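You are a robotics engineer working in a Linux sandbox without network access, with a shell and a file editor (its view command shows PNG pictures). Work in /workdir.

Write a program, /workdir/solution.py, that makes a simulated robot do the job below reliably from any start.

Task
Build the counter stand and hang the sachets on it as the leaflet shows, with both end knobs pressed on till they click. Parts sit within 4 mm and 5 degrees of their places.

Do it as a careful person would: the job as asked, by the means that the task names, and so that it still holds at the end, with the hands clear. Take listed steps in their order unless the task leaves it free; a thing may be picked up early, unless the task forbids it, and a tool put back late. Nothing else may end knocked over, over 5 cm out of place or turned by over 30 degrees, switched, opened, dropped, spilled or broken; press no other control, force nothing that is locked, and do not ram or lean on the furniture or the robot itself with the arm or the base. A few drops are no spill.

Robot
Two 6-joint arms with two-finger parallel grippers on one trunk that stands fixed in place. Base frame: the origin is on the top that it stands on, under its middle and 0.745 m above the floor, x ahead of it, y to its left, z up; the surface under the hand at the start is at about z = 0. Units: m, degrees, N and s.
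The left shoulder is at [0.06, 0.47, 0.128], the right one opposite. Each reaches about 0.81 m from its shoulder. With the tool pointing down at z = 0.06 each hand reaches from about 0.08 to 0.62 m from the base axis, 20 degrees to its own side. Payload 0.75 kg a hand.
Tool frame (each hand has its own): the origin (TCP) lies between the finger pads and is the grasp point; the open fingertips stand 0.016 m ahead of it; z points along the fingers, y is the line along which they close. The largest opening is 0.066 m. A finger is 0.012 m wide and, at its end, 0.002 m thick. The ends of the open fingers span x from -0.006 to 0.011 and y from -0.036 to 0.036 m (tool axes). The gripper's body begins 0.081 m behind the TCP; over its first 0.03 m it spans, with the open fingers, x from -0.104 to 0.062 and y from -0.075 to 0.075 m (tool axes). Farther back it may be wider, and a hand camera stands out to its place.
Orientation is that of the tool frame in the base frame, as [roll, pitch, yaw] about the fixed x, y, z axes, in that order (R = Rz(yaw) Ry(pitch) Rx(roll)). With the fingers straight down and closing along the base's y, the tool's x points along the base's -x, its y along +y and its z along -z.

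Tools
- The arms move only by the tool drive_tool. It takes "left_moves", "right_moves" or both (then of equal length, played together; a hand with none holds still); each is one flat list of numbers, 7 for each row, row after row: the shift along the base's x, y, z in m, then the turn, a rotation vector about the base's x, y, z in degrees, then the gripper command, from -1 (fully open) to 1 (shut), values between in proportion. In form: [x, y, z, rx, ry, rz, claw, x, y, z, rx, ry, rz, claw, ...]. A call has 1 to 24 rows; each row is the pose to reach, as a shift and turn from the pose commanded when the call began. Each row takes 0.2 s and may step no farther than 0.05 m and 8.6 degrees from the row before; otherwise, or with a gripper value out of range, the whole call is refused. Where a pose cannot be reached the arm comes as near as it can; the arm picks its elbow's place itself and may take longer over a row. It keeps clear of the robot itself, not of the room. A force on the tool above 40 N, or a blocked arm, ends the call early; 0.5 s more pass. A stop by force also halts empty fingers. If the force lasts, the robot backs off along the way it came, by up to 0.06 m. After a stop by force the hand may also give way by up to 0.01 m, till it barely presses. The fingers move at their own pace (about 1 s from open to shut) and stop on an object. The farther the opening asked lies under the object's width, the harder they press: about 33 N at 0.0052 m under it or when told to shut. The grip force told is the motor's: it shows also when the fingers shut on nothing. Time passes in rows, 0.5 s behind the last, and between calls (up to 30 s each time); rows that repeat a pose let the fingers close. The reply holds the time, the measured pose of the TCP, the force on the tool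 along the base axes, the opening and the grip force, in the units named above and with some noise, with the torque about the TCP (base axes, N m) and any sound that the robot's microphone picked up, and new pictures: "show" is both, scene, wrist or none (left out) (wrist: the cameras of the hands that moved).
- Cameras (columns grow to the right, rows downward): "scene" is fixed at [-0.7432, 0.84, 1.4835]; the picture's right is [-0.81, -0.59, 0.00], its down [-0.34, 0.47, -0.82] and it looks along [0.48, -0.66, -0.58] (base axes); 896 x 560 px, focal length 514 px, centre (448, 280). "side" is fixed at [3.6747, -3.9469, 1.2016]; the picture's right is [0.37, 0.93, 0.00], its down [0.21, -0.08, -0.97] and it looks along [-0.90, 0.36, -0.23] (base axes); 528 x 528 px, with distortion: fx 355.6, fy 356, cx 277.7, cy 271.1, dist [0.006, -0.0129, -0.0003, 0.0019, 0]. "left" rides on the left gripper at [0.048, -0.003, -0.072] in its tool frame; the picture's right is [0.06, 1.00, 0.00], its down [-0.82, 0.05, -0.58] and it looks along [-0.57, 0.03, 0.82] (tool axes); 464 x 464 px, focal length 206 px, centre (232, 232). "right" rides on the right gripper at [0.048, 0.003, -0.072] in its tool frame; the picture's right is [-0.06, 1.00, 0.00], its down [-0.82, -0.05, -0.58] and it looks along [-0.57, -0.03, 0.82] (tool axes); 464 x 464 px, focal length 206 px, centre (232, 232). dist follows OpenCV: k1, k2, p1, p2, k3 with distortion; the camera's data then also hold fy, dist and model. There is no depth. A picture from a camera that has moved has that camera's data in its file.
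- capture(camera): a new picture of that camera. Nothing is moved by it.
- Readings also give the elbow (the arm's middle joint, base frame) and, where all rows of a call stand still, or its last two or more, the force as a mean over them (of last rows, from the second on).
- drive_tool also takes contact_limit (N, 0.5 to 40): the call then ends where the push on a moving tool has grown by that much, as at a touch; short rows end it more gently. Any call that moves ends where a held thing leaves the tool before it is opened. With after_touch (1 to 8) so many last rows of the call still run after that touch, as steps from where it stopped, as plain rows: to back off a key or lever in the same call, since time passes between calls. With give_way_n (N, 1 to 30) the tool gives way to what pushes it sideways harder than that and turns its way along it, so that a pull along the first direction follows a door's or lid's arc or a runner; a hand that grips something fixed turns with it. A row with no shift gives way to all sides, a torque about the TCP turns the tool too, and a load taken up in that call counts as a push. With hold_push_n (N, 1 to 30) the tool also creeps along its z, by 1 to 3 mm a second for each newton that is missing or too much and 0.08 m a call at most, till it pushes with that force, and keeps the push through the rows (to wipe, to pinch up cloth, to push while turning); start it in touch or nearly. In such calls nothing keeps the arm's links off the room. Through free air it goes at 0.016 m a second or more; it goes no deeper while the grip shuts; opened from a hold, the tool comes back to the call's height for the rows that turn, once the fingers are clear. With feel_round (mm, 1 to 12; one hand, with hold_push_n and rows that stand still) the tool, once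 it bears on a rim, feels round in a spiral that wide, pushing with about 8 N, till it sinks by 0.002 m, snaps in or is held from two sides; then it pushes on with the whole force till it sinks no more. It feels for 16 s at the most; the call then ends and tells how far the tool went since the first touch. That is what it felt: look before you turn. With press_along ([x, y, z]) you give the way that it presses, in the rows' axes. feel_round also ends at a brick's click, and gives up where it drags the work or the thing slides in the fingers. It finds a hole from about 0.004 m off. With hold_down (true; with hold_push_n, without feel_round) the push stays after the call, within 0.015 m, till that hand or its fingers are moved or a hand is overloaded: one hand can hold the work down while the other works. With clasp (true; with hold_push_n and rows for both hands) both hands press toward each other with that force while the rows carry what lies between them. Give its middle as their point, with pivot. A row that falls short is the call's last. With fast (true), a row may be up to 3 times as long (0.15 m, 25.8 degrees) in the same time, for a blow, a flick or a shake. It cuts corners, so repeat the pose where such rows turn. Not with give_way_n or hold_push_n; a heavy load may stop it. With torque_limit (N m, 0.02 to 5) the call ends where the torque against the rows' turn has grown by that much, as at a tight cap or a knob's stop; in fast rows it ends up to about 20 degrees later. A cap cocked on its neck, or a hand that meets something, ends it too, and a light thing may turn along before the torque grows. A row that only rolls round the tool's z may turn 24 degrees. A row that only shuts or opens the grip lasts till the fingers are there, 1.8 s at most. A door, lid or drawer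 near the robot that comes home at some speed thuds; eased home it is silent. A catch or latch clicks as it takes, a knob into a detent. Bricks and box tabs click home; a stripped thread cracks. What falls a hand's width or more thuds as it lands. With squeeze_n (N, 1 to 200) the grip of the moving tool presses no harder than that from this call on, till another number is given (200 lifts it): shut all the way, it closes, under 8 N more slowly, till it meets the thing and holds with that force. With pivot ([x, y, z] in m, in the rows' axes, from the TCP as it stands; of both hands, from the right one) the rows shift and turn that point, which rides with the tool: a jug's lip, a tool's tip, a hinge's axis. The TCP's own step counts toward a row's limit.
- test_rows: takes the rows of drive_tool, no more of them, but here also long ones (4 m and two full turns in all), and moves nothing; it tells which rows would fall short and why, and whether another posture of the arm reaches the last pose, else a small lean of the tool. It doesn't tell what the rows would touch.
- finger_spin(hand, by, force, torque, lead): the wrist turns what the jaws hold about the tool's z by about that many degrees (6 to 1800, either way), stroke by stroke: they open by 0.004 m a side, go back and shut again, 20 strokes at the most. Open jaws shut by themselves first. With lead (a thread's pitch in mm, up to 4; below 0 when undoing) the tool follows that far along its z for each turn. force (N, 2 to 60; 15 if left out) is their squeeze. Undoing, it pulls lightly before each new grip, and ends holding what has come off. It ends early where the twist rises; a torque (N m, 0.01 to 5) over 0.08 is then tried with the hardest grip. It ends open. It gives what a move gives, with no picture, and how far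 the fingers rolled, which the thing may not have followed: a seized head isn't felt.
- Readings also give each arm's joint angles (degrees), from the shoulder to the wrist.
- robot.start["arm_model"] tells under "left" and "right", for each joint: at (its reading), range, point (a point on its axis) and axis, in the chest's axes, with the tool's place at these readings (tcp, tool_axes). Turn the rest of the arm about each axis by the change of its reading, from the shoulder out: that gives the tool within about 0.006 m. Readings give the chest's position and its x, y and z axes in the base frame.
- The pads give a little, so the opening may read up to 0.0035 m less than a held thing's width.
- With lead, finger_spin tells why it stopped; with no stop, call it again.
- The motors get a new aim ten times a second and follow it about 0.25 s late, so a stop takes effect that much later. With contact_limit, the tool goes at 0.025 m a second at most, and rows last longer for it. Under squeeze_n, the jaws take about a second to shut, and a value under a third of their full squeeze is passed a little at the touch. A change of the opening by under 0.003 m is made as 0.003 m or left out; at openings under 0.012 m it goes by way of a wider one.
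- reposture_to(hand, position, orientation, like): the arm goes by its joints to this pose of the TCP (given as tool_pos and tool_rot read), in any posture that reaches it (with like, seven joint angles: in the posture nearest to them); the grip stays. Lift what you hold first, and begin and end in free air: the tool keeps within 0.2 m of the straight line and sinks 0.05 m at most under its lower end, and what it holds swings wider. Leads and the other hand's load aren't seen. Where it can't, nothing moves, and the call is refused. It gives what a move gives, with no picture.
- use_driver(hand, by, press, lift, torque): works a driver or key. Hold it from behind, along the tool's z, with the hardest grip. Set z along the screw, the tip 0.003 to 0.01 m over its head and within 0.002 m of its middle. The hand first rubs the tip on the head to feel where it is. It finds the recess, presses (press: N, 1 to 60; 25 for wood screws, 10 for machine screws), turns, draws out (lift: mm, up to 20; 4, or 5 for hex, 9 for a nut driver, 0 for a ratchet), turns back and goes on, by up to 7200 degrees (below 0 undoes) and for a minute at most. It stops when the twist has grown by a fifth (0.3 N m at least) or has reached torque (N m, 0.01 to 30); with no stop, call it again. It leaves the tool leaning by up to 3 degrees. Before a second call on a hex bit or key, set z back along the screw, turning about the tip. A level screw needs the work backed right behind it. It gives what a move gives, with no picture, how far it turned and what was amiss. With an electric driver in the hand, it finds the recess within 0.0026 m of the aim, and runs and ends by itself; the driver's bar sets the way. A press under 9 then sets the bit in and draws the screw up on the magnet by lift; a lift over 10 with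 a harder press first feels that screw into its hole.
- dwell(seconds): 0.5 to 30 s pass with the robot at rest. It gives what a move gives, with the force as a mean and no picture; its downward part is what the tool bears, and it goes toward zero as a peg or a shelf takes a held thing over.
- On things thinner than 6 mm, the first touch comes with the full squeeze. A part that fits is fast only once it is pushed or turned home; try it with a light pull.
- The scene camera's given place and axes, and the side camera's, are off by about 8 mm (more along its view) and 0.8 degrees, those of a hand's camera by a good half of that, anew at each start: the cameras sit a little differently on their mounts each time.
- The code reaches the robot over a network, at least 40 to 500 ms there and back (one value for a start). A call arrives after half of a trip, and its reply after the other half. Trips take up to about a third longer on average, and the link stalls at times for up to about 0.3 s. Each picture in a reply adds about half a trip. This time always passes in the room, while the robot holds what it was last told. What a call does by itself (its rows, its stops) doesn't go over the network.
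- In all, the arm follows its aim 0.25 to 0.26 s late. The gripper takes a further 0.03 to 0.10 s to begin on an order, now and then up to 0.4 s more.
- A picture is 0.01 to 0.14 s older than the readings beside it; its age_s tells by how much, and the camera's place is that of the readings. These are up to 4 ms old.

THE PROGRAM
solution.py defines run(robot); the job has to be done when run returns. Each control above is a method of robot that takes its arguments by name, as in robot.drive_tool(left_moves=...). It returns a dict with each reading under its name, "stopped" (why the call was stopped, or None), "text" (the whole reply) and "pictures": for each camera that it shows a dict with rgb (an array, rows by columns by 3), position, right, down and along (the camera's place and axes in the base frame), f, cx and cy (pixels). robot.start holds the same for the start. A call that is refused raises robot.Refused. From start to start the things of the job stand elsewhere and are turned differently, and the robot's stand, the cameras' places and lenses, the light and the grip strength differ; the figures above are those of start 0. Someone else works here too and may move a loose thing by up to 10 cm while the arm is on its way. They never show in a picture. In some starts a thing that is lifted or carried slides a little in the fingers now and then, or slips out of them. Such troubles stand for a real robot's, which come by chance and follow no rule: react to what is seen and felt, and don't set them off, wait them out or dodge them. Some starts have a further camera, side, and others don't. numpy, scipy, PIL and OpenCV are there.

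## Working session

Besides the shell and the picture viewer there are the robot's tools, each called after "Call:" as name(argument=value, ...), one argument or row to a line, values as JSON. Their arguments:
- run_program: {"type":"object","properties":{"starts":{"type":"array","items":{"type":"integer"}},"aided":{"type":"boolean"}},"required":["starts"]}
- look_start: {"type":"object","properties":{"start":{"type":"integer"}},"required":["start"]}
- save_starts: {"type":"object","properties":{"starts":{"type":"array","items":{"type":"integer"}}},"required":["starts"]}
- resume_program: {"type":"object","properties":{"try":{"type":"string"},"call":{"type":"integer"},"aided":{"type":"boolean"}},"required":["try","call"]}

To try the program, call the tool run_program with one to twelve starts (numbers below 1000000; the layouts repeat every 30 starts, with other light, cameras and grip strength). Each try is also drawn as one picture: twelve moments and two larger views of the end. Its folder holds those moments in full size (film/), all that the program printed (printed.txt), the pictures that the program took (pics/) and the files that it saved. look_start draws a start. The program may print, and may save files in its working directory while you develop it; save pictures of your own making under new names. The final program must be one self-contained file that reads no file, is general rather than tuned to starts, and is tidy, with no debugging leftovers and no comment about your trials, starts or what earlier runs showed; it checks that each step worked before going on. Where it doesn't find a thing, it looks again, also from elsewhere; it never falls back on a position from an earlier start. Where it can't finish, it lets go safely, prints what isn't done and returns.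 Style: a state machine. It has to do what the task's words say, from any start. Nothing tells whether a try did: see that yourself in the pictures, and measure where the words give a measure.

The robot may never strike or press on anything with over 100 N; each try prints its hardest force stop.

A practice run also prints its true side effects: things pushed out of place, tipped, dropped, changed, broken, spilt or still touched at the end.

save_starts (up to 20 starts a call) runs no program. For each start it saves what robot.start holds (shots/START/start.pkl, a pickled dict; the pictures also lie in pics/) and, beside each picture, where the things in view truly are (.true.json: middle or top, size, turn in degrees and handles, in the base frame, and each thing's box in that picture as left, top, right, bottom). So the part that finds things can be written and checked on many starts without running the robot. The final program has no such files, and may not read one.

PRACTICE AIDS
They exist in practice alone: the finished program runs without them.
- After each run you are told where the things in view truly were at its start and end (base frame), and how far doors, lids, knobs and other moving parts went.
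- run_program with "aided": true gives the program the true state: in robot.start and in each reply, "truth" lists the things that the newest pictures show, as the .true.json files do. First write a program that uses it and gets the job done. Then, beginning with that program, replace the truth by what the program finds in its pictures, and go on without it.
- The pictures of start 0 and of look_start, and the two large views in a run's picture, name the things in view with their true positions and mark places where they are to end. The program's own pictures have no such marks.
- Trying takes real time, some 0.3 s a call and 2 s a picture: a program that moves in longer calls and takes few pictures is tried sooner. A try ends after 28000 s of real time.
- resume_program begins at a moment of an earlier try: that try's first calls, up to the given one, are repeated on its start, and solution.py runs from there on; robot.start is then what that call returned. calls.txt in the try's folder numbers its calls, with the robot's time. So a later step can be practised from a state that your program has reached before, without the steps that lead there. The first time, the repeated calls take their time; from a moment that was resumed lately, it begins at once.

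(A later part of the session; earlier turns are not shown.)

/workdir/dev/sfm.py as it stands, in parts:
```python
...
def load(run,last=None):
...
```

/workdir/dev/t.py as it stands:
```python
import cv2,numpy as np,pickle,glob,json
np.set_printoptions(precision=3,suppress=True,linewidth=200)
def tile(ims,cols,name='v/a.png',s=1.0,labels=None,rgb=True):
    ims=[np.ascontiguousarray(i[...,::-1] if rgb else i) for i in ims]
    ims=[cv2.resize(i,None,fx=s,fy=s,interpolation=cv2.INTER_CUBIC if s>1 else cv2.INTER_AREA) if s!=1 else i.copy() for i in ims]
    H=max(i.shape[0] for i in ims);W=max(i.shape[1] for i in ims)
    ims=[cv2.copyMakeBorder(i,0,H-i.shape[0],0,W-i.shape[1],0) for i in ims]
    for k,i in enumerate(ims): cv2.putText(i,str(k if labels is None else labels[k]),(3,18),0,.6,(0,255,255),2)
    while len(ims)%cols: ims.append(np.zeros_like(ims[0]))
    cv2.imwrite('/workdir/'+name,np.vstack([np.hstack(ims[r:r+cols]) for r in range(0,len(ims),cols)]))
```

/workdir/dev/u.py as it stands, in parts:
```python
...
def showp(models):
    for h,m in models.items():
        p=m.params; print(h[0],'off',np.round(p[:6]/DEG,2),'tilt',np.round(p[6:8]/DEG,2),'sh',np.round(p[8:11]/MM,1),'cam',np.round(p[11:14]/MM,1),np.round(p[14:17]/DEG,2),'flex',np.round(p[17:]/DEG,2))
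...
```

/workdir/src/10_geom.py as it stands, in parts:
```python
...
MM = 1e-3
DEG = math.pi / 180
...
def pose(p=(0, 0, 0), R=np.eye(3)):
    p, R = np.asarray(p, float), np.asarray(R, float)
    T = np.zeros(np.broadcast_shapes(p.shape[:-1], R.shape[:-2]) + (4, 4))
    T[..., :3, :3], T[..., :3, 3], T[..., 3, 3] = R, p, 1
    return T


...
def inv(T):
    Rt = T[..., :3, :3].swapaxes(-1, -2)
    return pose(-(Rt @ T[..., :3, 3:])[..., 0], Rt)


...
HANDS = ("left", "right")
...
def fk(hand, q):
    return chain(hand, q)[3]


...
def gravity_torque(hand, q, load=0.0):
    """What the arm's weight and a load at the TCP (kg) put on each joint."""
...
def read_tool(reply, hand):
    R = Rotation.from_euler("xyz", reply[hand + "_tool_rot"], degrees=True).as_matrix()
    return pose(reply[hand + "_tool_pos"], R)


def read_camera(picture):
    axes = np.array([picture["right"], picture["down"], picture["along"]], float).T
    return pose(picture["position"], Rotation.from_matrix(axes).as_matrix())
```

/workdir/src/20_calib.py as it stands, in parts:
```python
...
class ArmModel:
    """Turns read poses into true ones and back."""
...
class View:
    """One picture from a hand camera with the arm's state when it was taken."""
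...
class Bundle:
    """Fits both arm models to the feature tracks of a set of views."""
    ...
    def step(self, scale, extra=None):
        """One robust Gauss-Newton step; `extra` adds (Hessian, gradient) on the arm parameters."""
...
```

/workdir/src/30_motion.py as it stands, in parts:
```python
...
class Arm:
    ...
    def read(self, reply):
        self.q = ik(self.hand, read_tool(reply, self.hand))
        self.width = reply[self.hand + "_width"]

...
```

Call:
run_program(
  starts=[0,1,2,3,4,5,6,7,8,9,10,11],
)

```text
start 0: the program crashed; ended at 0 s after 0 calls; force stops 0; side effects: none; picture: runs/008_start0/film.png
truly, at the start (base frame, m): stand foot middle [0.278, -0.026, 0.016], turned 11.0 degrees; post middle [0.183, 0.182, 0.076], turned 104.0 degrees; post middle [0.191, -0.273, 0.076], turned -69.0 degrees; peg rail middle [0.371, 0.25, 0.015], turned -90.0 degrees; hazelnut sachet middle [0.281, 0.214, 0.053], turned -90.0 degrees; pistachio sachet middle [0.164, -0.225, 0.05], turned -8.0 degrees; chickpea sachet middle [0.249, 0.355, 0.053], turned 115.0 degrees; raisin sachet middle [0.21, -0.184, 0.011], turned -113.0 degrees; post middle [0.25, 0.156, 0.076], turned 87.0 degrees; post middle [0.19, -0.358, 0.076], turned 8.0 degrees; peg rail middle [0.37, -0.36, 0.015], turned -90.0 degrees; raisin sachet middle [0.281, 0.286, 0.053], turned -90.0 degrees; chickpea sachet middle [0.281, -0.396, 0.053], turned -90.0 degrees; pistachio sachet middle [0.28, -0.274, 0.053], turned 86.0 degrees; hazelnut sachet middle [0.186, 0.042, 0.014], turned -21.0 degrees; header sign middle [0.533, -0.302, 0.007], turned -82.0 degrees
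truly, at the end (base frame, m): stand foot middle [0.278, -0.026, 0.016], turned 11.0 degrees; post middle [0.183, 0.182, 0.076], turned 104.0 degrees; post middle [0.191, -0.273, 0.076], turned -69.0 degrees; peg rail middle [0.371, 0.25, 0.015], turned -90.0 degrees; hazelnut sachet middle [0.281, 0.214, 0.053], turned -90.0 degrees; pistachio sachet middle [0.164, -0.225, 0.05], turned -8.0 degrees; chickpea sachet middle [0.249, 0.355, 0.053], turned 115.0 degrees; raisin sachet middle [0.21, -0.184, 0.011], turned -113.0 degrees; post middle [0.25, 0.156, 0.076], turned 87.0 degrees; post middle [0.19, -0.358, 0.076], turned 8.0 degrees; peg rail middle [0.37, -0.36, 0.015], turned -90.0 degrees; raisin sachet middle [0.281, 0.286, 0.053], turned -90.0 degrees; chickpea sachet middle [0.281, -0.396, 0.053], turned -90.0 degrees; pistachio sachet middle [0.28, -0.274, 0.053], turned 86.0 degrees; hazelnut sachet middle [0.186, 0.042, 0.014], turned -21.0 degrees; header sign middle [0.533, -0.302, 0.007], turned -82.0 degrees
Traceback (most recent call last):
  File "solution.py", line 597, in run
    rig.follow({h:a.line(shifted(a.tool,(0,0,max(.28-a.tool[2,3],0)))) for h,a in rig.arms.items()})
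                  ~~~~~~^^^^^^^^^^^^^^^^^^^^^^^^^^^^^^^^^^^^^^^^^^^^^^
  File "solution.py", line 511, in line
    raise Trouble("a move of the %s hand is out of reach" % self.hand)
<run_path>.Trouble: a move of the right hand is out of reach

start 1: the program crashed; ended at 0 s after 0 calls; force stops 0; side effects: none; picture: runs/008_start1/film.png
truly, at the start (base frame, m): stand foot middle [0.32, -0.019, 0.016], turned 23.0 degrees; post middle [0.251, 0.177, 0.076], turned 127.0 degrees; post middle [0.287, -0.179, 0.076], turned 162.0 degrees; peg rail middle [0.421, 0.3, 0.015], turned -90.0 degrees; hazelnut sachet middle [0.331, 0.264, 0.053], turned -90.0 degrees; pistachio sachet middle [0.166, -0.205, 0.009], turned -31.0 degrees; chickpea sachet middle [0.299, 0.429, 0.053], turned 81.0 degrees; raisin sachet middle [0.331, -0.418, 0.053], turned -90.0 degrees; post middle [0.243, 0.241, 0.076], turned 175.0 degrees; post middle [0.285, -0.385, 0.076], turned 98.0 degrees; peg rail middle [0.405, -0.282, 0.015], turned -92.0 degrees; raisin sachet middle [0.331, 0.336, 0.053], turned -90.0 degrees; chickpea sachet middle [0.331, -0.346, 0.053], turned -90.0 degrees; pistachio sachet middle [0.235, -0.388, 0.053], turned -121.0 degrees; hazelnut sachet middle [0.299, 0.199, 0.053], turned -98.0 degrees; header sign middle [0.488, -0.31, 0.039], turned -90.0 degrees
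truly, at the end (base frame, m): stand foot middle [0.32, -0.019, 0.016], turned 23.0 degrees; post middle [0.251, 0.177, 0.076], turned 127.0 degrees; post middle [0.287, -0.179, 0.076], turned 162.0 degrees; peg rail middle [0.421, 0.3, 0.015], turned -90.0 degrees; hazelnut sachet middle [0.331, 0.264, 0.053], turned -90.0 degrees; pistachio sachet middle [0.166, -0.205, 0.009], turned -31.0 degrees; chickpea sachet middle [0.299, 0.429, 0.053], turned 81.0 degrees; raisin sachet middle [0.331, -0.418, 0.053], turned -90.0 degrees; post middle [0.243, 0.241, 0.076], turned 175.0 degrees; post middle [0.285, -0.385, 0.076], turned 98.0 degrees; peg rail middle [0.405, -0.282, 0.015], turned -92.0 degrees; raisin sachet middle [0.331, 0.336, 0.053], turned -90.0 degrees; chickpea sachet middle [0.331, -0.346, 0.053], turned -90.0 degrees; pistachio sachet middle [0.235, -0.388, 0.053], turned -121.0 degrees; hazelnut sachet middle [0.299, 0.199, 0.053], turned -98.0 degrees; header sign middle [0.488, -0.31, 0.039], turned -90.0 degrees
Traceback (most recent call last):
  File "solution.py", line 597, in run
    rig.follow({h:a.line(shifted(a.tool,(0,0,max(.28-a.tool[2,3],0)))) for h,a in rig.arms.items()})
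                  ~~~~~~^^^^^^^^^^^^^^^^^^^^^^^^^^^^^^^^^^^^^^^^^^^^^^
  File "solution.py", line 511, in line
    raise Trouble("a move of the %s hand is out of reach" % self.hand)
<run_path>.Trouble: a move of the right hand is out of reach

start 2: the program ran to its end; ended at 48 s after 16 calls; force stops 0; side effects: none; picture: runs/008_start2/film.png
truly, at the start (base frame, m): stand foot middle [0.314, -0.135, 0.016], turned -12.0 degrees; post middle [0.233, 0.074, 0.076], turned -33.0 degrees; post middle [0.259, -0.264, 0.076], turned -115.0 degrees; peg rail middle [0.42, 0.2, 0.015], turned -90.0 degrees; hazelnut sachet middle [0.331, 0.164, 0.053], turned -90.0 degrees; pistachio sachet middle [0.328, -0.349, 0.053], turned -89.0 degrees; chickpea sachet middle [0.335, 0.409, 0.009], turned -180.0 degrees; raisin sachet middle [0.271, -0.404, 0.053], turned -20.0 degrees; post middle [0.261, 0.18, 0.076], turned -90.0 degrees; post middle [0.279, -0.332, 0.076], turned 0.0 degrees; peg rail middle [0.417, -0.384, 0.015], turned -89.0 degrees; raisin sachet middle [0.331, 0.236, 0.053], turned -90.0 degrees; chickpea sachet middle [0.328, -0.421, 0.053], turned -89.0 degrees; pistachio sachet middle [0.327, -0.277, 0.053], turned -89.0 degrees; hazelnut sachet middle [0.316, 0.063, 0.053], turned 130.0 degrees; header sign middle [0.549, -0.287, 0.031], turned -70.0 degrees
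truly, at the end (base frame, m): stand foot middle [0.314, -0.135, 0.016], turned -12.0 degrees; post middle [0.233, 0.074, 0.076], turned -33.0 degrees; post middle [0.259, -0.264, 0.076], turned -115.0 degrees; peg rail middle [0.42, 0.2, 0.015], turned -90.0 degrees; hazelnut sachet middle [0.331, 0.164, 0.053], turned -90.0 degrees; pistachio sachet middle [0.328, -0.349, 0.053], turned -89.0 degrees; chickpea sachet middle [0.335, 0.409, 0.009], turned -180.0 degrees; raisin sachet middle [0.271, -0.404, 0.053], turned -20.0 degrees; post middle [0.261, 0.18, 0.076], turned -90.0 degrees; post middle [0.279, -0.332, 0.076], turned 0.0 degrees; peg rail middle [0.417, -0.384, 0.015], turned -89.0 degrees; raisin sachet middle [0.331, 0.236, 0.053], turned -90.0 degrees; chickpea sachet middle [0.328, -0.421, 0.053], turned -89.0 degrees; pistachio sachet middle [0.327, -0.277, 0.053], turned -89.0 degrees; hazelnut sachet middle [0.316, 0.063, 0.053], turned 130.0 degrees; header sign middle [0.549, -0.287, 0.031], turned -70.0 degrees
47.7 1203 1239

start 3: the program crashed; ended at 0 s after 0 calls; force stops 0; side effects: none; picture: runs/008_start3/film.png
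truly, at the start (base frame, m): stand foot middle [0.382, -0.004, 0.016], turned 18.0 degrees; post middle [0.264, 0.441, 0.076], turned 170.0 degrees; post middle [0.23, -0.177, 0.076], turned -50.0 degrees; peg rail middle [0.421, 0.3, 0.015], turned -90.0 degrees; hazelnut sachet middle [0.331, 0.264, 0.053], turned -90.0 degrees; pistachio sachet middle [0.268, -0.346, 0.053], turned -6.0 degrees; chickpea sachet middle [0.253, 0.178, 0.053], turned -133.0 degrees; raisin sachet middle [0.323, -0.389, 0.053], turned -90.0 degrees; post middle [0.282, 0.252, 0.076], turned 69.0 degrees; post middle [0.229, -0.281, 0.076], turned 73.0 degrees; peg rail middle [0.412, -0.28, 0.015], turned -90.0 degrees; raisin sachet middle [0.331, 0.336, 0.053], turned -90.0 degrees; chickpea sachet middle [0.322, -0.317, 0.053], turned -90.0 degrees; pistachio sachet middle [0.321, -0.173, 0.053], turned -90.0 degrees; hazelnut sachet middle [0.329, 0.1, 0.009], turned 4.0 degrees; header sign middle [0.479, -0.279, 0.039], turned -90.0 degrees
truly, at the end (base frame, m): stand foot middle [0.382, -0.004, 0.016], turned 18.0 degrees; post middle [0.264, 0.441, 0.076], turned 170.0 degrees; post middle [0.23, -0.177, 0.076], turned -50.0 degrees; peg rail middle [0.421, 0.3, 0.015], turned -90.0 degrees; hazelnut sachet middle [0.331, 0.264, 0.053], turned -90.0 degrees; pistachio sachet middle [0.268, -0.346, 0.053], turned -6.0 degrees; chickpea sachet middle [0.253, 0.178, 0.053], turned -133.0 degrees; raisin sachet middle [0.323, -0.389, 0.053], turned -90.0 degrees; post middle [0.282, 0.252, 0.076], turned 69.0 degrees; post middle [0.229, -0.281, 0.076], turned 73.0 degrees; peg rail middle [0.412, -0.28, 0.015], turned -90.0 degrees; raisin sachet middle [0.331, 0.336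, 0.053], turned -90.0 degrees; chickpea sachet middle [0.322, -0.317, 0.053], turned -90.0 degrees; pistachio sachet middle [0.321, -0.173, 0.053], turned -90.0 degrees; hazelnut sachet middle [0.329, 0.1, 0.009], turned 4.0 degrees; header sign middle [0.479, -0.279, 0.039], turned -90.0 degrees
Traceback (most recent call last):
  File "solution.py", line 597, in run
    rig.follow({h:a.line(shifted(a.tool,(0,0,max(.28-a.tool[2,3],0)))) for h,a in rig.arms.items()})
                  ~~~~~~^^^^^^^^^^^^^^^^^^^^^^^^^^^^^^^^^^^^^^^^^^^^^^
  File "solution.py", line 511, in line
    raise Trouble("a move of the %s hand is out of reach" % self.hand)
<run_path>.Trouble: a move of the right hand is out of reach

start 4: the program crashed; ended at 0 s after 0 calls; force stops 0; side effects: none; picture: runs/008_start4/film.png
truly, at the start (base frame, m): stand foot middle [0.275, -0.034, 0.016], turned -166.0 degrees; post middle [0.184, 0.211, 0.076], turned 94.0 degrees; post middle [0.231, -0.165, 0.076], turned 151.0 degrees; peg rail middle [0.371, 0.3, 0.015], turned -90.0 degrees; hazelnut sachet middle [0.281, 0.264, 0.053], turned -90.0 degrees; pistachio sachet middle [0.265, -0.283, 0.053], turned -70.0 degrees; chickpea sachet middle [0.281, 0.408, 0.053], turned -90.0 degrees; raisin sachet middle [0.15, -0.304, 0.011], turned -148.0 degrees; post middle [0.211, 0.28, 0.076], turned -90.0 degrees; post middle [0.216, -0.302, 0.076], turned -119.0 degrees; peg rail middle [0.375, -0.296, 0.015], turned -91.0 degrees; raisin sachet middle [0.139, 0.09, 0.009], turned 163.0 degrees; chickpea sachet middle [0.217, -0.42, 0.053], turned 174.0 degrees; pistachio sachet middle [0.132, -0.173, 0.009], turned -119.0 degrees; hazelnut sachet middle [0.281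, 0.192, 0.053], turned -90.0 degrees; header sign middle [0.443, -0.297, 0.039], turned -91.0 degrees
truly, at the end (base frame, m): stand foot middle [0.275, -0.034, 0.016], turned -166.0 degrees; post middle [0.184, 0.211, 0.076], turned 94.0 degrees; post middle [0.231, -0.165, 0.076], turned 151.0 degrees; peg rail middle [0.371, 0.3, 0.015], turned -90.0 degrees; hazelnut sachet middle [0.281, 0.264, 0.053], turned -90.0 degrees; pistachio sachet middle [0.265, -0.283, 0.053], turned -70.0 degrees; chickpea sachet middle [0.281, 0.408, 0.053], turned -90.0 degrees; raisin sachet middle [0.15, -0.304, 0.011], turned -148.0 degrees; post middle [0.211, 0.28, 0.076], turned -90.0 degrees; post middle [0.216, -0.302, 0.076], turned -119.0 degrees; peg rail middle [0.375, -0.296, 0.015], turned -91.0 degrees; raisin sachet middle [0.139, 0.09, 0.009], turned 163.0 degrees; chickpea sachet middle [0.217, -0.42, 0.053], turned 174.0 degrees; pistachio sachet middle [0.132, -0.173, 0.009], turned -119.0 degrees; hazelnut sachet middle [0.281, 0.192, 0.053], turned -90.0 degrees; header sign middle [0.443, -0.297, 0.039], turned -91.0 degrees
Traceback (most recent call last):
  File "solution.py", line 597, in run
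    rig.follow({h:a.line(shifted(a.tool,(0,0,max(.28-a.tool[2,3],0)))) for h,a in rig.arms.items()})
                  ~~~~~~^^^^^^^^^^^^^^^^^^^^^^^^^^^^^^^^^^^^^^^^^^^^^^
  File "solution.py", line 511, in line
    raise Trouble("a move of the %s hand is out of reach" % self.hand)
<run_path>.Trouble: a move of the right hand is out of reach

start 5: the program ran to its end; ended at 47 s after 16 calls; force stops 0; side effects: none; picture: runs/008_start5/film.png
truly, at the start (base frame, m): stand foot middle [0.373, -0.052, 0.016], turned 81.0 degrees; post middle [0.251, 0.134, 0.076], turned 139.0 degrees; post middle [0.264, -0.307, 0.076], turned 72.0 degrees; peg rail middle [0.421, 0.25, 0.015], turned -90.0 degrees; hazelnut sachet middle [0.484, 0.324, 0.053], turned 90.0 degrees; pistachio sachet middle [0.273, -0.235, 0.053], turned 94.0 degrees; chickpea sachet middle [0.244, 0.389, 0.053], turned 28.0 degrees; raisin sachet middle [0.378, -0.48, 0.02], turned -69.0 degrees; post middle [0.285, 0.191, 0.076], turned -49.0 degrees; post middle [0.326, -0.44, 0.023], turned -83.0 degrees; peg rail middle [0.42, -0.36, 0.015], turned -90.0 degrees; raisin sachet middle [0.331, 0.286, 0.053], turned -90.0 degrees; chickpea sachet middle [0.212, -0.394, 0.05], turned 176.0 degrees; pistachio sachet middle [0.283, -0.389, 0.053], turned -130.0 degrees; hazelnut sachet middle [0.331, 0.142, 0.053], turned -90.0 degrees; header sign middle [0.488, -0.36, 0.039], turned -90.0 degrees
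truly, at the end (base frame, m): stand foot middle [0.373, -0.052, 0.016], turned 81.0 degrees; post middle [0.251, 0.134, 0.076], turned 139.0 degrees; post middle [0.264, -0.307, 0.076], turned 72.0 degrees; peg rail middle [0.421, 0.25, 0.015], turned -90.0 degrees; hazelnut sachet middle [0.484, 0.324, 0.053], turned 90.0 degrees; pistachio sachet middle [0.273, -0.235, 0.053], turned 94.0 degrees; chickpea sachet middle [0.244, 0.389, 0.053], turned 28.0 degrees; raisin sachet middle [0.378, -0.48, 0.02], turned -69.0 degrees; post middle [0.285, 0.191, 0.076], turned -49.0 degrees; post middle [0.326, -0.44, 0.023], turned -83.0 degrees; peg rail middle [0.42, -0.36, 0.015], turned -90.0 degrees; raisin sachet middle [0.331, 0.286, 0.053], turned -90.0 degrees; chickpea sachet middle [0.212, -0.394, 0.05], turned 176.0 degrees; pistachio sachet middle [0.283, -0.389, 0.053], turned -130.0 degrees; hazelnut sachet middle [0.331, 0.142, 0.053], turned -90.0 degrees; header sign middle [0.488, -0.36, 0.039], turned -90.0 degrees
47.2 1219 1256

start 6: the program ran to its end; ended at 52 s after 16 calls; force stops 0; side effects: none; picture: runs/008_start6/film.png
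truly, at the start (base frame, m): stand foot middle [0.388, -0.093, 0.016], turned 11.0 degrees; post middle [0.261, 0.11, 0.076], turned -90.0 degrees; post middle [0.245, -0.278, 0.076], turned -81.0 degrees; peg rail middle [0.421, 0.2, 0.015], turned -90.0 degrees; hazelnut sachet middle [0.33, 0.197, 0.053], turned 172.0 degrees; pistachio sachet middle [0.238, -0.329, 0.053], turned 152.0 degrees; chickpea sachet middle [0.349, 0.269, 0.053], turned -60.0 degrees; raisin sachet middle [0.282, -0.507, 0.053], turned -75.0 degrees; post middle [0.278, 0.334, 0.076], turned 107.0 degrees; post middle [0.272, -0.393, 0.076], turned -3.0 degrees; peg rail middle [0.422, -0.385, 0.015], turned -91.0 degrees; raisin sachet middle [0.234, 0.07, 0.053], turned -4.0 degrees; chickpea sachet middle [0.333, -0.42, 0.053], turned -91.0 degrees; pistachio sachet middle [0.334, -0.276, 0.053], turned -91.0 degrees; hazelnut sachet middle [0.331, 0.092, 0.053], turned -90.0 degrees; header sign middle [0.49, -0.386, 0.039], turned -91.0 degrees
truly, at the end (base frame, m): stand foot middle [0.388, -0.093, 0.016], turned 11.0 degrees; post middle [0.261, 0.11, 0.076], turned -90.0 degrees; post middle [0.245, -0.278, 0.076], turned -81.0 degrees; peg rail middle [0.421, 0.2, 0.015], turned -90.0 degrees; hazelnut sachet middle [0.33, 0.197, 0.053], turned 172.0 degrees; pistachio sachet middle [0.238, -0.329, 0.053], turned 152.0 degrees; chickpea sachet middle [0.349, 0.269, 0.053], turned -60.0 degrees; raisin sachet middle [0.282, -0.507, 0.053], turned -75.0 degrees; post middle [0.278, 0.334, 0.076], turned 107.0 degrees; post middle [0.272, -0.393, 0.076], turned -3.0 degrees; peg rail middle [0.422, -0.385, 0.015], turned -91.0 degrees; raisin sachet middle [0.234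, 0.07, 0.053], turned -4.0 degrees; chickpea sachet middle [0.333, -0.42, 0.053], turned -91.0 degrees; pistachio sachet middle [0.334, -0.276, 0.053], turned -91.0 degrees; hazelnut sachet middle [0.331, 0.092, 0.053], turned -90.0 degrees; header sign middle [0.49, -0.386, 0.039], turned -91.0 degrees
51.2 1190 1228

start 7: the program crashed; ended at 0 s after 0 calls; force stops 0; side effects: none; picture: runs/008_start7/film.png
truly, at the start (base frame, m): stand foot middle [0.354, -0.027, 0.016], turned -179.0 degrees; post middle [0.177, 0.108, 0.015], turned 136.0 degrees; post middle [0.264, -0.193, 0.076], turned -2.0 degrees; peg rail middle [0.42, 0.3, 0.015], turned -90.0 degrees; hazelnut sachet middle [0.278, 0.235, 0.053], turned 3.0 degrees; pistachio sachet middle [0.23, -0.27, 0.053], turned 34.0 degrees; chickpea sachet middle [0.211, 0.496, 0.009], turned -148.0 degrees; raisin sachet middle [0.292, -0.418, 0.053], turned -80.0 degrees; post middle [0.328, 0.527, 0.015], turned 3.0 degrees; post middle [0.229, -0.398, 0.076], turned 157.0 degrees; peg rail middle [0.414, -0.309, 0.015], turned -90.0 degrees; raisin sachet middle [0.331, 0.336, 0.053], turned -90.0 degrees; chickpea sachet middle [0.324, -0.345, 0.053], turned -90.0 degrees; pistachio sachet middle [0.292, -0.267, 0.053], turned 61.0 degrees; hazelnut sachet middle [0.331, 0.192, 0.053], turned -90.0 degrees; header sign middle [0.481, -0.308, 0.039], turned -90.0 degrees
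truly, at the end (base frame, m): stand foot middle [0.354, -0.027, 0.016], turned -179.0 degrees; post middle [0.177, 0.108, 0.015], turned 136.0 degrees; post middle [0.264, -0.193, 0.076], turned -2.0 degrees; peg rail middle [0.42, 0.3, 0.015], turned -90.0 degrees; hazelnut sachet middle [0.278, 0.235, 0.053], turned 3.0 degrees; pistachio sachet middle [0.23, -0.27, 0.053], turned 34.0 degrees; chickpea sachet middle [0.211, 0.496, 0.009], turned -148.0 degrees; raisin sachet middle [0.292, -0.418, 0.053], turned -80.0 degrees; post middle [0.328, 0.527, 0.015], turned 3.0 degrees; post middle [0.229, -0.398, 0.076], turned 157.0 degrees; peg rail middle [0.414, -0.309, 0.015], turned -90.0 degrees; raisin sachet middle [0.331, 0.336, 0.053], turned -90.0 degrees; chickpea sachet middle [0.324, -0.345, 0.053], turned -90.0 degrees; pistachio sachet middle [0.292, -0.267, 0.053], turned 61.0 degrees; hazelnut sachet middle [0.331, 0.192, 0.053], turned -90.0 degrees; header sign middle [0.481, -0.308, 0.039], turned -90.0 degrees
Traceback (most recent call last):
  File "solution.py", line 597, in run
    rig.follow({h:a.line(shifted(a.tool,(0,0,max(.28-a.tool[2,3],0)))) for h,a in rig.arms.items()})
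                  ~~~~~~^^^^^^^^^^^^^^^^^^^^^^^^^^^^^^^^^^^^^^^^^^^^^^
  File "solution.py", line 511, in line
    raise Trouble("a move of the %s hand is out of reach" % self.hand)
<run_path>.Trouble: a move of the right hand is out of reach

start 8: the program ran to its end; ended at 48 s after 16 calls; force stops 0; side effects: none; picture: runs/008_start8/film.png
truly, at the start (base frame, m): stand foot middle [0.34, -0.038, 0.016], turned 17.0 degrees; post middle [0.156, 0.208, 0.015], turned 89.0 degrees; post middle [0.158, -0.287, 0.015], turned 101.0 degrees; peg rail middle [0.437, 0.417, 0.015], turned 94.0 degrees; hazelnut sachet middle [0.315, 0.234, 0.053], turned 163.0 degrees; pistachio sachet middle [0.281, -0.179, 0.053], turned -14.0 degrees; chickpea sachet middle [0.355, 0.304, 0.053], turned 85.0 degrees; raisin sachet middle [0.331, -0.418, 0.053], turned -90.0 degrees; post middle [0.469, 0.193, 0.076], turned -10.0 degrees; post middle [0.314, -0.314, 0.076], turned 53.0 degrees; peg rail middle [0.42, -0.31, 0.015], turned -90.0 degrees; raisin sachet middle [0.291, 0.511, 0.009], turned -10.0 degrees; chickpea sachet middle [0.275, -0.366, 0.053], turned -173.0 degrees; pistachio sachet middle [0.331, -0.202, 0.053], turned -90.0 degrees; hazelnut sachet middle [0.326, 0.162, 0.053], turned -165.0 degrees; header sign middle [0.488, -0.31, 0.039], turned -90.0 degrees
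truly, at the end (base frame, m): stand foot middle [0.34, -0.038, 0.016], turned 17.0 degrees; post middle [0.156, 0.208, 0.015], turned 89.0 degrees; post middle [0.158, -0.287, 0.015], turned 101.0 degrees; peg rail middle [0.437, 0.417, 0.015], turned 94.0 degrees; hazelnut sachet middle [0.315, 0.234, 0.053], turned 163.0 degrees; pistachio sachet middle [0.281, -0.179, 0.053], turned -14.0 degrees; chickpea sachet middle [0.355, 0.304, 0.053], turned 85.0 degrees; raisin sachet middle [0.331, -0.418, 0.053], turned -90.0 degrees; post middle [0.469, 0.193, 0.076], turned -10.0 degrees; post middle [0.314, -0.314, 0.076], turned 53.0 degrees; peg rail middle [0.42, -0.31, 0.015], turned -90.0 degrees; raisin sachet middle [0.291, 0.511, 0.009], turned -10.0 degrees; chickpea sachet middle [0.275, -0.366, 0.053], turned -173.0 degrees; pistachio sachet middle [0.331, -0.202, 0.053], turned -90.0 degrees; hazelnut sachet middle [0.326, 0.162, 0.053], turned -165.0 degrees; header sign middle [0.488, -0.31, 0.039], turned -90.0 degrees
47.7 1189 1228

start 9: the program ran to its end; ended at 45 s after 16 calls; force stops 0; side effects: none; picture: runs/008_start9/film.png
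truly, at the start (base frame, m): stand foot middle [0.361, -0.057, 0.016], turned 176.0 degrees; post middle [0.232, 0.12, 0.076], turned -65.0 degrees; post middle [0.204, -0.219, 0.076], turned 90.0 degrees; peg rail middle [0.371, 0.25, 0.015], turned -90.0 degrees; hazelnut sachet middle [0.281, 0.214, 0.053], turned -90.0 degrees; pistachio sachet middle [0.23, -0.29, 0.053], turned 17.0 degrees; chickpea sachet middle [0.281, 0.358, 0.053], turned -90.0 degrees; raisin sachet middle [0.321, -0.474, 0.053], turned -101.0 degrees; post middle [0.23, 0.199, 0.076], turned -50.0 degrees; post middle [0.218, -0.336, 0.076], turned -87.0 degrees; peg rail middle [0.378, -0.347, 0.015], turned -87.0 degrees; raisin sachet middle [0.281, 0.286, 0.053], turned -90.0 degrees; chickpea sachet middle [0.258, -0.402, 0.053], turned -87.0 degrees; pistachio sachet middle [0.283, -0.244, 0.053], turned -87.0 degrees; hazelnut sachet middle [0.229, 0.39, 0.053], turned -176.0 degrees; header sign middle [0.446, -0.343, 0.039], turned -87.0 degrees
truly, at the end (base frame, m): stand foot middle [0.361, -0.057, 0.016], turned 176.0 degrees; post middle [0.232, 0.12, 0.076], turned -65.0 degrees; post middle [0.204, -0.219, 0.076], turned 90.0 degrees; peg rail middle [0.371, 0.25, 0.015], turned -90.0 degrees; hazelnut sachet middle [0.281, 0.214, 0.053], turned -90.0 degrees; pistachio sachet middle [0.23, -0.29, 0.053], turned 17.0 degrees; chickpea sachet middle [0.281, 0.358, 0.053], turned -90.0 degrees; raisin sachet middle [0.321, -0.474, 0.053], turned -101.0 degrees; post middle [0.23, 0.199, 0.076], turned -50.0 degrees; post middle [0.218, -0.336, 0.076], turned -87.0 degrees; peg rail middle [0.378, -0.347, 0.015], turned -87.0 degrees; raisin sachet middle [0.281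, 0.286, 0.053], turned -90.0 degrees; chickpea sachet middle [0.258, -0.402, 0.053], turned -87.0 degrees; pistachio sachet middle [0.283, -0.244, 0.053], turned -87.0 degrees; hazelnut sachet middle [0.229, 0.39, 0.053], turned -176.0 degrees; header sign middle [0.446, -0.343, 0.039], turned -87.0 degrees
44.8 1203 1239

start 10: the program ran to its end; ended at 45 s after 16 calls; force stops 0; side effects: none; picture: runs/008_start10/film.png
truly, at the start (base frame, m): stand foot middle [0.336, 0.058, 0.016], turned 159.0 degrees; post middle [0.403, 0.616, 0.015], turned -7.0 degrees; post middle [0.148, -0.099, 0.015], turned 87.0 degrees; peg rail middle [0.453, 0.359, 0.015], turned -91.0 degrees; hazelnut sachet middle [0.366, 0.344, 0.053], turned 90.0 degrees; pistachio sachet middle [0.285, -0.123, 0.053], turned -102.0 degrees; chickpea sachet middle [0.291, 0.543, 0.053], turned 82.0 degrees; raisin sachet middle [0.24, -0.338, 0.053], turned 36.0 degrees; post middle [0.426, 0.533, 0.076], turned 68.0 degrees; post middle [0.261, -0.19, 0.076], turned -90.0 degrees; peg rail middle [0.42, -0.21, 0.015], turned -90.0 degrees; raisin sachet middle [0.37, 0.462, 0.053], turned -61.0 degrees; chickpea sachet middle [0.331, -0.246, 0.053], turned -90.0 degrees; pistachio sachet middle [0.253, -0.235, 0.053], turned -173.0 degrees; hazelnut sachet middle [0.331, 0.292, 0.053], turned -90.0 degrees; header sign middle [0.488, -0.21, 0.039], turned -90.0 degrees
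truly, at the end (base frame, m): stand foot middle [0.336, 0.058, 0.016], turned 159.0 degrees; post middle [0.403, 0.616, 0.015], turned -7.0 degrees; post middle [0.148, -0.099, 0.015], turned 87.0 degrees; peg rail middle [0.453, 0.359, 0.015], turned -91.0 degrees; hazelnut sachet middle [0.366, 0.344, 0.053], turned 90.0 degrees; pistachio sachet middle [0.285, -0.123, 0.053], turned -102.0 degrees; chickpea sachet middle [0.291, 0.543, 0.053], turned 82.0 degrees; raisin sachet middle [0.24, -0.338, 0.053], turned 36.0 degrees; post middle [0.426, 0.533, 0.076], turned 68.0 degrees; post middle [0.261, -0.19, 0.076], turned -90.0 degrees; peg rail middle [0.42, -0.21, 0.015], turned -90.0 degrees; raisin sachet middle [0.37, 0.462, 0.053], turned -61.0 degrees; chickpea sachet middle [0.331, -0.246, 0.053], turned -90.0 degrees; pistachio sachet middle [0.253, -0.235, 0.053], turned -173.0 degrees; hazelnut sachet middle [0.331, 0.292, 0.053], turned -90.0 degrees; header sign middle [0.488, -0.21, 0.039], turned -90.0 degrees
44.8 1201 1237

start 11: the program ran to its end; ended at 47 s after 16 calls; force stops 0; side effects: none; picture: runs/008_start11/film.png
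truly, at the start (base frame, m): stand foot middle [0.338, -0.089, 0.016], turned 162.0 degrees; post middle [0.209, -0.011, 0.015], turned -24.0 degrees; post middle [0.243, -0.175, 0.017], turned 170.0 degrees; peg rail middle [0.421, 0.2, 0.015], turned -90.0 degrees; hazelnut sachet middle [0.247, 0.123, 0.053], turned -127.0 degrees; pistachio sachet middle [0.347, -0.48, 0.053], turned 76.0 degrees; chickpea sachet middle [0.281, 0.335, 0.053], turned -108.0 degrees; raisin sachet middle [0.266, -0.507, 0.053], turned 126.0 degrees; post middle [0.261, 0.18, 0.076], turned -90.0 degrees; post middle [0.154, -0.345, 0.015], turned 79.0 degrees; peg rail middle [0.42, -0.41, 0.015], turned -90.0 degrees; raisin sachet middle [0.331, 0.236, 0.053], turned -90.0 degrees; chickpea sachet middle [0.162, -0.266, 0.009], turned -98.0 degrees; pistachio sachet middle [0.331, -0.302, 0.053], turned -90.0 degrees; hazelnut sachet middle [0.331, 0.092, 0.053], turned -90.0 degrees; header sign middle [0.488, -0.41, 0.039], turned -90.0 degrees
truly, at the end (base frame, m): stand foot middle [0.338, -0.089, 0.016], turned 162.0 degrees; post middle [0.209, -0.011, 0.015], turned -24.0 degrees; post middle [0.243, -0.175, 0.017], turned 170.0 degrees; peg rail middle [0.421, 0.2, 0.015], turned -90.0 degrees; hazelnut sachet middle [0.247, 0.123, 0.053], turned -127.0 degrees; pistachio sachet middle [0.347, -0.48, 0.053], turned 76.0 degrees; chickpea sachet middle [0.281, 0.335, 0.053], turned -108.0 degrees; raisin sachet middle [0.266, -0.507, 0.053], turned 126.0 degrees; post middle [0.261, 0.18, 0.076], turned -90.0 degrees; post middle [0.154, -0.345, 0.015], turned 79.0 degrees; peg rail middle [0.42, -0.41, 0.015], turned -90.0 degrees; raisin sachet middle [0.331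, 0.236, 0.053], turned -90.0 degrees; chickpea sachet middle [0.162, -0.266, 0.009], turned -98.0 degrees; pistachio sachet middle [0.331, -0.302, 0.053], turned -90.0 degrees; hazelnut sachet middle [0.331, 0.092, 0.053], turned -90.0 degrees; header sign middle [0.488, -0.41, 0.039], turned -90.0 degrees
46.9 1189 1226
```

```bash
cd /workdir; rm -rf runs/008_start{0,1,3,4,7}; cat >> dev/u.py <<'E'

import zlib
def records(run,pix=True):
    f=open(f'/workdir/runs/{run}/rec.pkl','rb'); L=[]
    while True:
        try: L.append(pickle.load(f))
        except EOFError: break
    if pix:
        P={}
        for p in glob.glob(f'/workdir/runs/{run}/pics/*.png'):
            if 'left' in p or 'right' in p:
                im=np.ascontiguousarray(cv2.imread(p)[...,::-1]); P[zlib.crc32(im.tobytes())]=im
        for n,k,r in L:
            if n!='note':
                for c,p in (r.get('pictures') or {}).items(): p['rgb']=P.get(p['rgb'])
    return L
def rec_views(run):
    L=records(run); P=[(i,h,r) for i,(n,k,r) in enumerate(L) if n not in('note','start') for h in HANDS if h in (r.get('pictures') or {})]
    models={}
    for h in HANDS:
        M=np.array([inv(read_tool(r,h))@read_camera(r['pictures'][h]) for i,g,r in P if g==h and h+'_tool_pos' in r])
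        models[h]=ArmModel(h,pose(M[:,:3,3].mean(0),Rotation.from_matrix(M[:,:3,:3]).mean().as_matrix()))
    V=[]
    for i,h,r in P: V.append(View(models[h],r['pictures'][h],r.get(h+'_width',.066))); V[-1].i=i
    return models,V
def truth(s): return json.load(open(f'/workdir/shots/{s%30}/pics/000_scene.true.json'))['things']
E
cat > /tmp/a.py <<'E'
exec(open('/workdir/dev/u.py').read())
E={h:[] for h in HANDS}
for run in sorted(glob.glob('runs/008*')):
    run=run[5:]; L=records(run,0)
    for h in HANDS:
        e=np.array([np.r_[(k[h][1]-k[h][0])/DEG,k[h][2],gravity_torque(h,k[h][0]),(fk(h,k[h][1])-fk(h,k[h][0]))[:3,3]/MM] for n,nn,k in L if n=='note']); E[h].append(e)
        print(run,h[0],'mean',e[:,:6].mean(0).round(2),'over',(e[:,:6]*e[:,6:12]).mean(0).round(2),'rms mm',np.sqrt((e[:,18:]**2).mean(0)).round(1))
e=np.vstack(E['left']+E['right'])
for j in range(6):
    A=np.c_[np.ones(len(e)),e[:,12+j],e[:,6+j],e[:,6+j]*np.abs(e[:,12+j])]; x=np.linalg.lstsq(A,e[:,j],rcond=None)[0]; print(j,x,np.std(e[:,j]).round(3),np.std(A@x-e[:,j]).round(3))
for run in sorted(glob.glob('runs/008*'))[:3]:
    m,V=rec_views(run[5:]); t=time.time(); b=Bundle(m,V)
    for s in [30,30,10,10,4,4,2,1,1,.7,.7]: b.step(s)
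    print(run,b.count,np.median(b.error).round(2),round(time.time()-t,1)); showp(m)
tile([v.rgb for v in V],6,'v/a.png',.56)
E
python /tmp/a.py
```

```text
008_start10 l mean [ 0.07 -0.05  0.07 -0.03  0.03  0.01] over [0.14 0.04 0.09 0.05 0.1  0.09] rms mm [0.5 0.7 1.6]
008_start10 r mean [ 0.03 -0.03  0.06 -0.06 -0.08  0.14] over [0.   0.02 0.1  0.01 0.   0.09] rms mm [1.1 0.7 1.1]
008_start11 l mean [-0.02  0.01 -0.02  0.04  0.03 -0.02] over [0.02 0.05 0.23 0.08 0.2  0.04] rms mm [0.8 0.9 1.5]
008_start11 r mean [-0.03 -0.02  0.01 -0.01  0.   -0.01] over [0.16 0.09 0.24 0.06 0.17 0.12] rms mm [0.7 0.7 1.3]
008_start2 l mean [ 0.08 -0.   -0.03  0.03  0.03  0.07] over [ 0.09 -0.    0.1   0.1   0.09  0.07] rms mm [0.7 0.9 1.6]
008_start2 r mean [-0.08 -0.03  0.02  0.   -0.02 -0.06] over [0.11 0.01 0.16 0.02 0.14 0.1 ] rms mm [0.9 0.9 1.4]
008_start5 l mean [-0.   -0.01  0.02  0.   -0.   -0.1 ] over [ 0.01  0.03 -0.04  0.07 -0.    0.14] rms mm [1.  1.2 1.1]
008_start5 r mean [-0.1  -0.06  0.15  0.03 -0.05 -0.09] over [0.08 0.07 0.12 0.01 0.08 0.1 ] rms mm [0.8 0.8 1.4]
008_start6 l mean [ 0.02  0.01  0.   -0.04  0.04  0.08] over [0.05 0.06 0.14 0.08 0.05 0.25] rms mm [0.8 0.7 1.1]
008_start6 r mean [-0.16 -0.14  0.07  0.07  0.03 -0.07] over [ 0.15 -0.04  0.12  0.09  0.02  0.19] rms mm [1.1 1.1 1.5]
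008_start8 l mean [ 0.08 -0.06 -0.03  0.01 -0.    0.02] over [0.06 0.06 0.2  0.05 0.04 0.1 ] rms mm [1.  1.  1.2]
008_start8 r mean [ 0.07 -0.04  0.06 -0.05 -0.01  0.06] over [-0.02 -0.01  0.08  0.01  0.14 -0.  ] rms mm [0.7 0.9 1.2]
008_start9 l mean [ 0.02 -0.07  0.05 -0.01  0.   -0.08] over [0.01 0.13 0.13 0.04 0.16 0.03] rms mm [0.7 0.9 1.2]
008_start9 r mean [ 0.03 -0.01  0.03 -0.01 -0.07  0.07] over [ 0.02  0.08  0.12  0.09  0.21 -0.  ] rms mm [0.6 0.9 1.1]
0 [0.    0.    0.063 0.   ] 0.196 0.186
1 [ 0.18  -0.058  0.318 -0.084] 0.198 0.142
2 [-0.016  0.011  0.415 -0.097] 0.253 0.219
3 [-0.002  0.652  0.054  0.456] 0.189 0.161
4 [0.005 0.412 0.063 0.735] 0.203 0.173
5 [ 0.002  3.519  0.107 -0.713] 0.237 0.206
runs/008_start10 377 0.28 3.8
l off [-0.75  0.08 -0.15  2.6  -0.16  1.06] tilt [0.22 0.16] sh [-0.   0.1 -0. ] cam [7.2 1.4 3.1] [-0.51 -0.05  0.01] flex [-0.02  0.06 -0.18]
r off [-0.39  0.05  0.25  1.43 -0.35 -1.17] tilt [ 0.1  -0.17] sh [ 0.  -0.1  0. ] cam [ 2.1  1.1 -1.1] [-0.01 -0.57 -0.03] flex [ 0.02 -0.02 -0.  ]
runs/008_start11 378 0.29 3.7
l off [-0.12  0.39  0.11 -0.94  0.41 -0.12] tilt [-0.2  -0.32] sh [0.  0.  0.1] cam [-7.5  1.1  5.8] [-0.03 -0.37 -0.01] flex [ 0.01  0.03 -0.11]
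r off [ 0.4  -0.44 -0.33 -1.99  3.46 -1.15] tilt [-0.61  0.32] sh [-0.  -0.  -0.1] cam [ 0.8 -1.   0.3] [ 0.12 -0.15 -0.02] flex [-0.   -0.   -0.05]
runs/008_start2 270 0.3 3.1
l off [ 3.31 -0.29  0.31 -2.06  2.42 -0.32] tilt [0.46 0.04] sh [ 0.  -0.  -0.1] cam [-5.9 -2.1 -1.3] [0.03 0.04 0.  ] flex [-0.02 -0.05  0.01]
r off [ 3.07  0.45 -0.34 -2.19 -2.45 -1.56] tilt [ 0.4  -0.04] sh [-0.   0.1  0.1] cam [ 1.7 -0.  -2.9] [-0.2  -0.16 -0.03] flex [-0.01 -0.01 -0.05]
```

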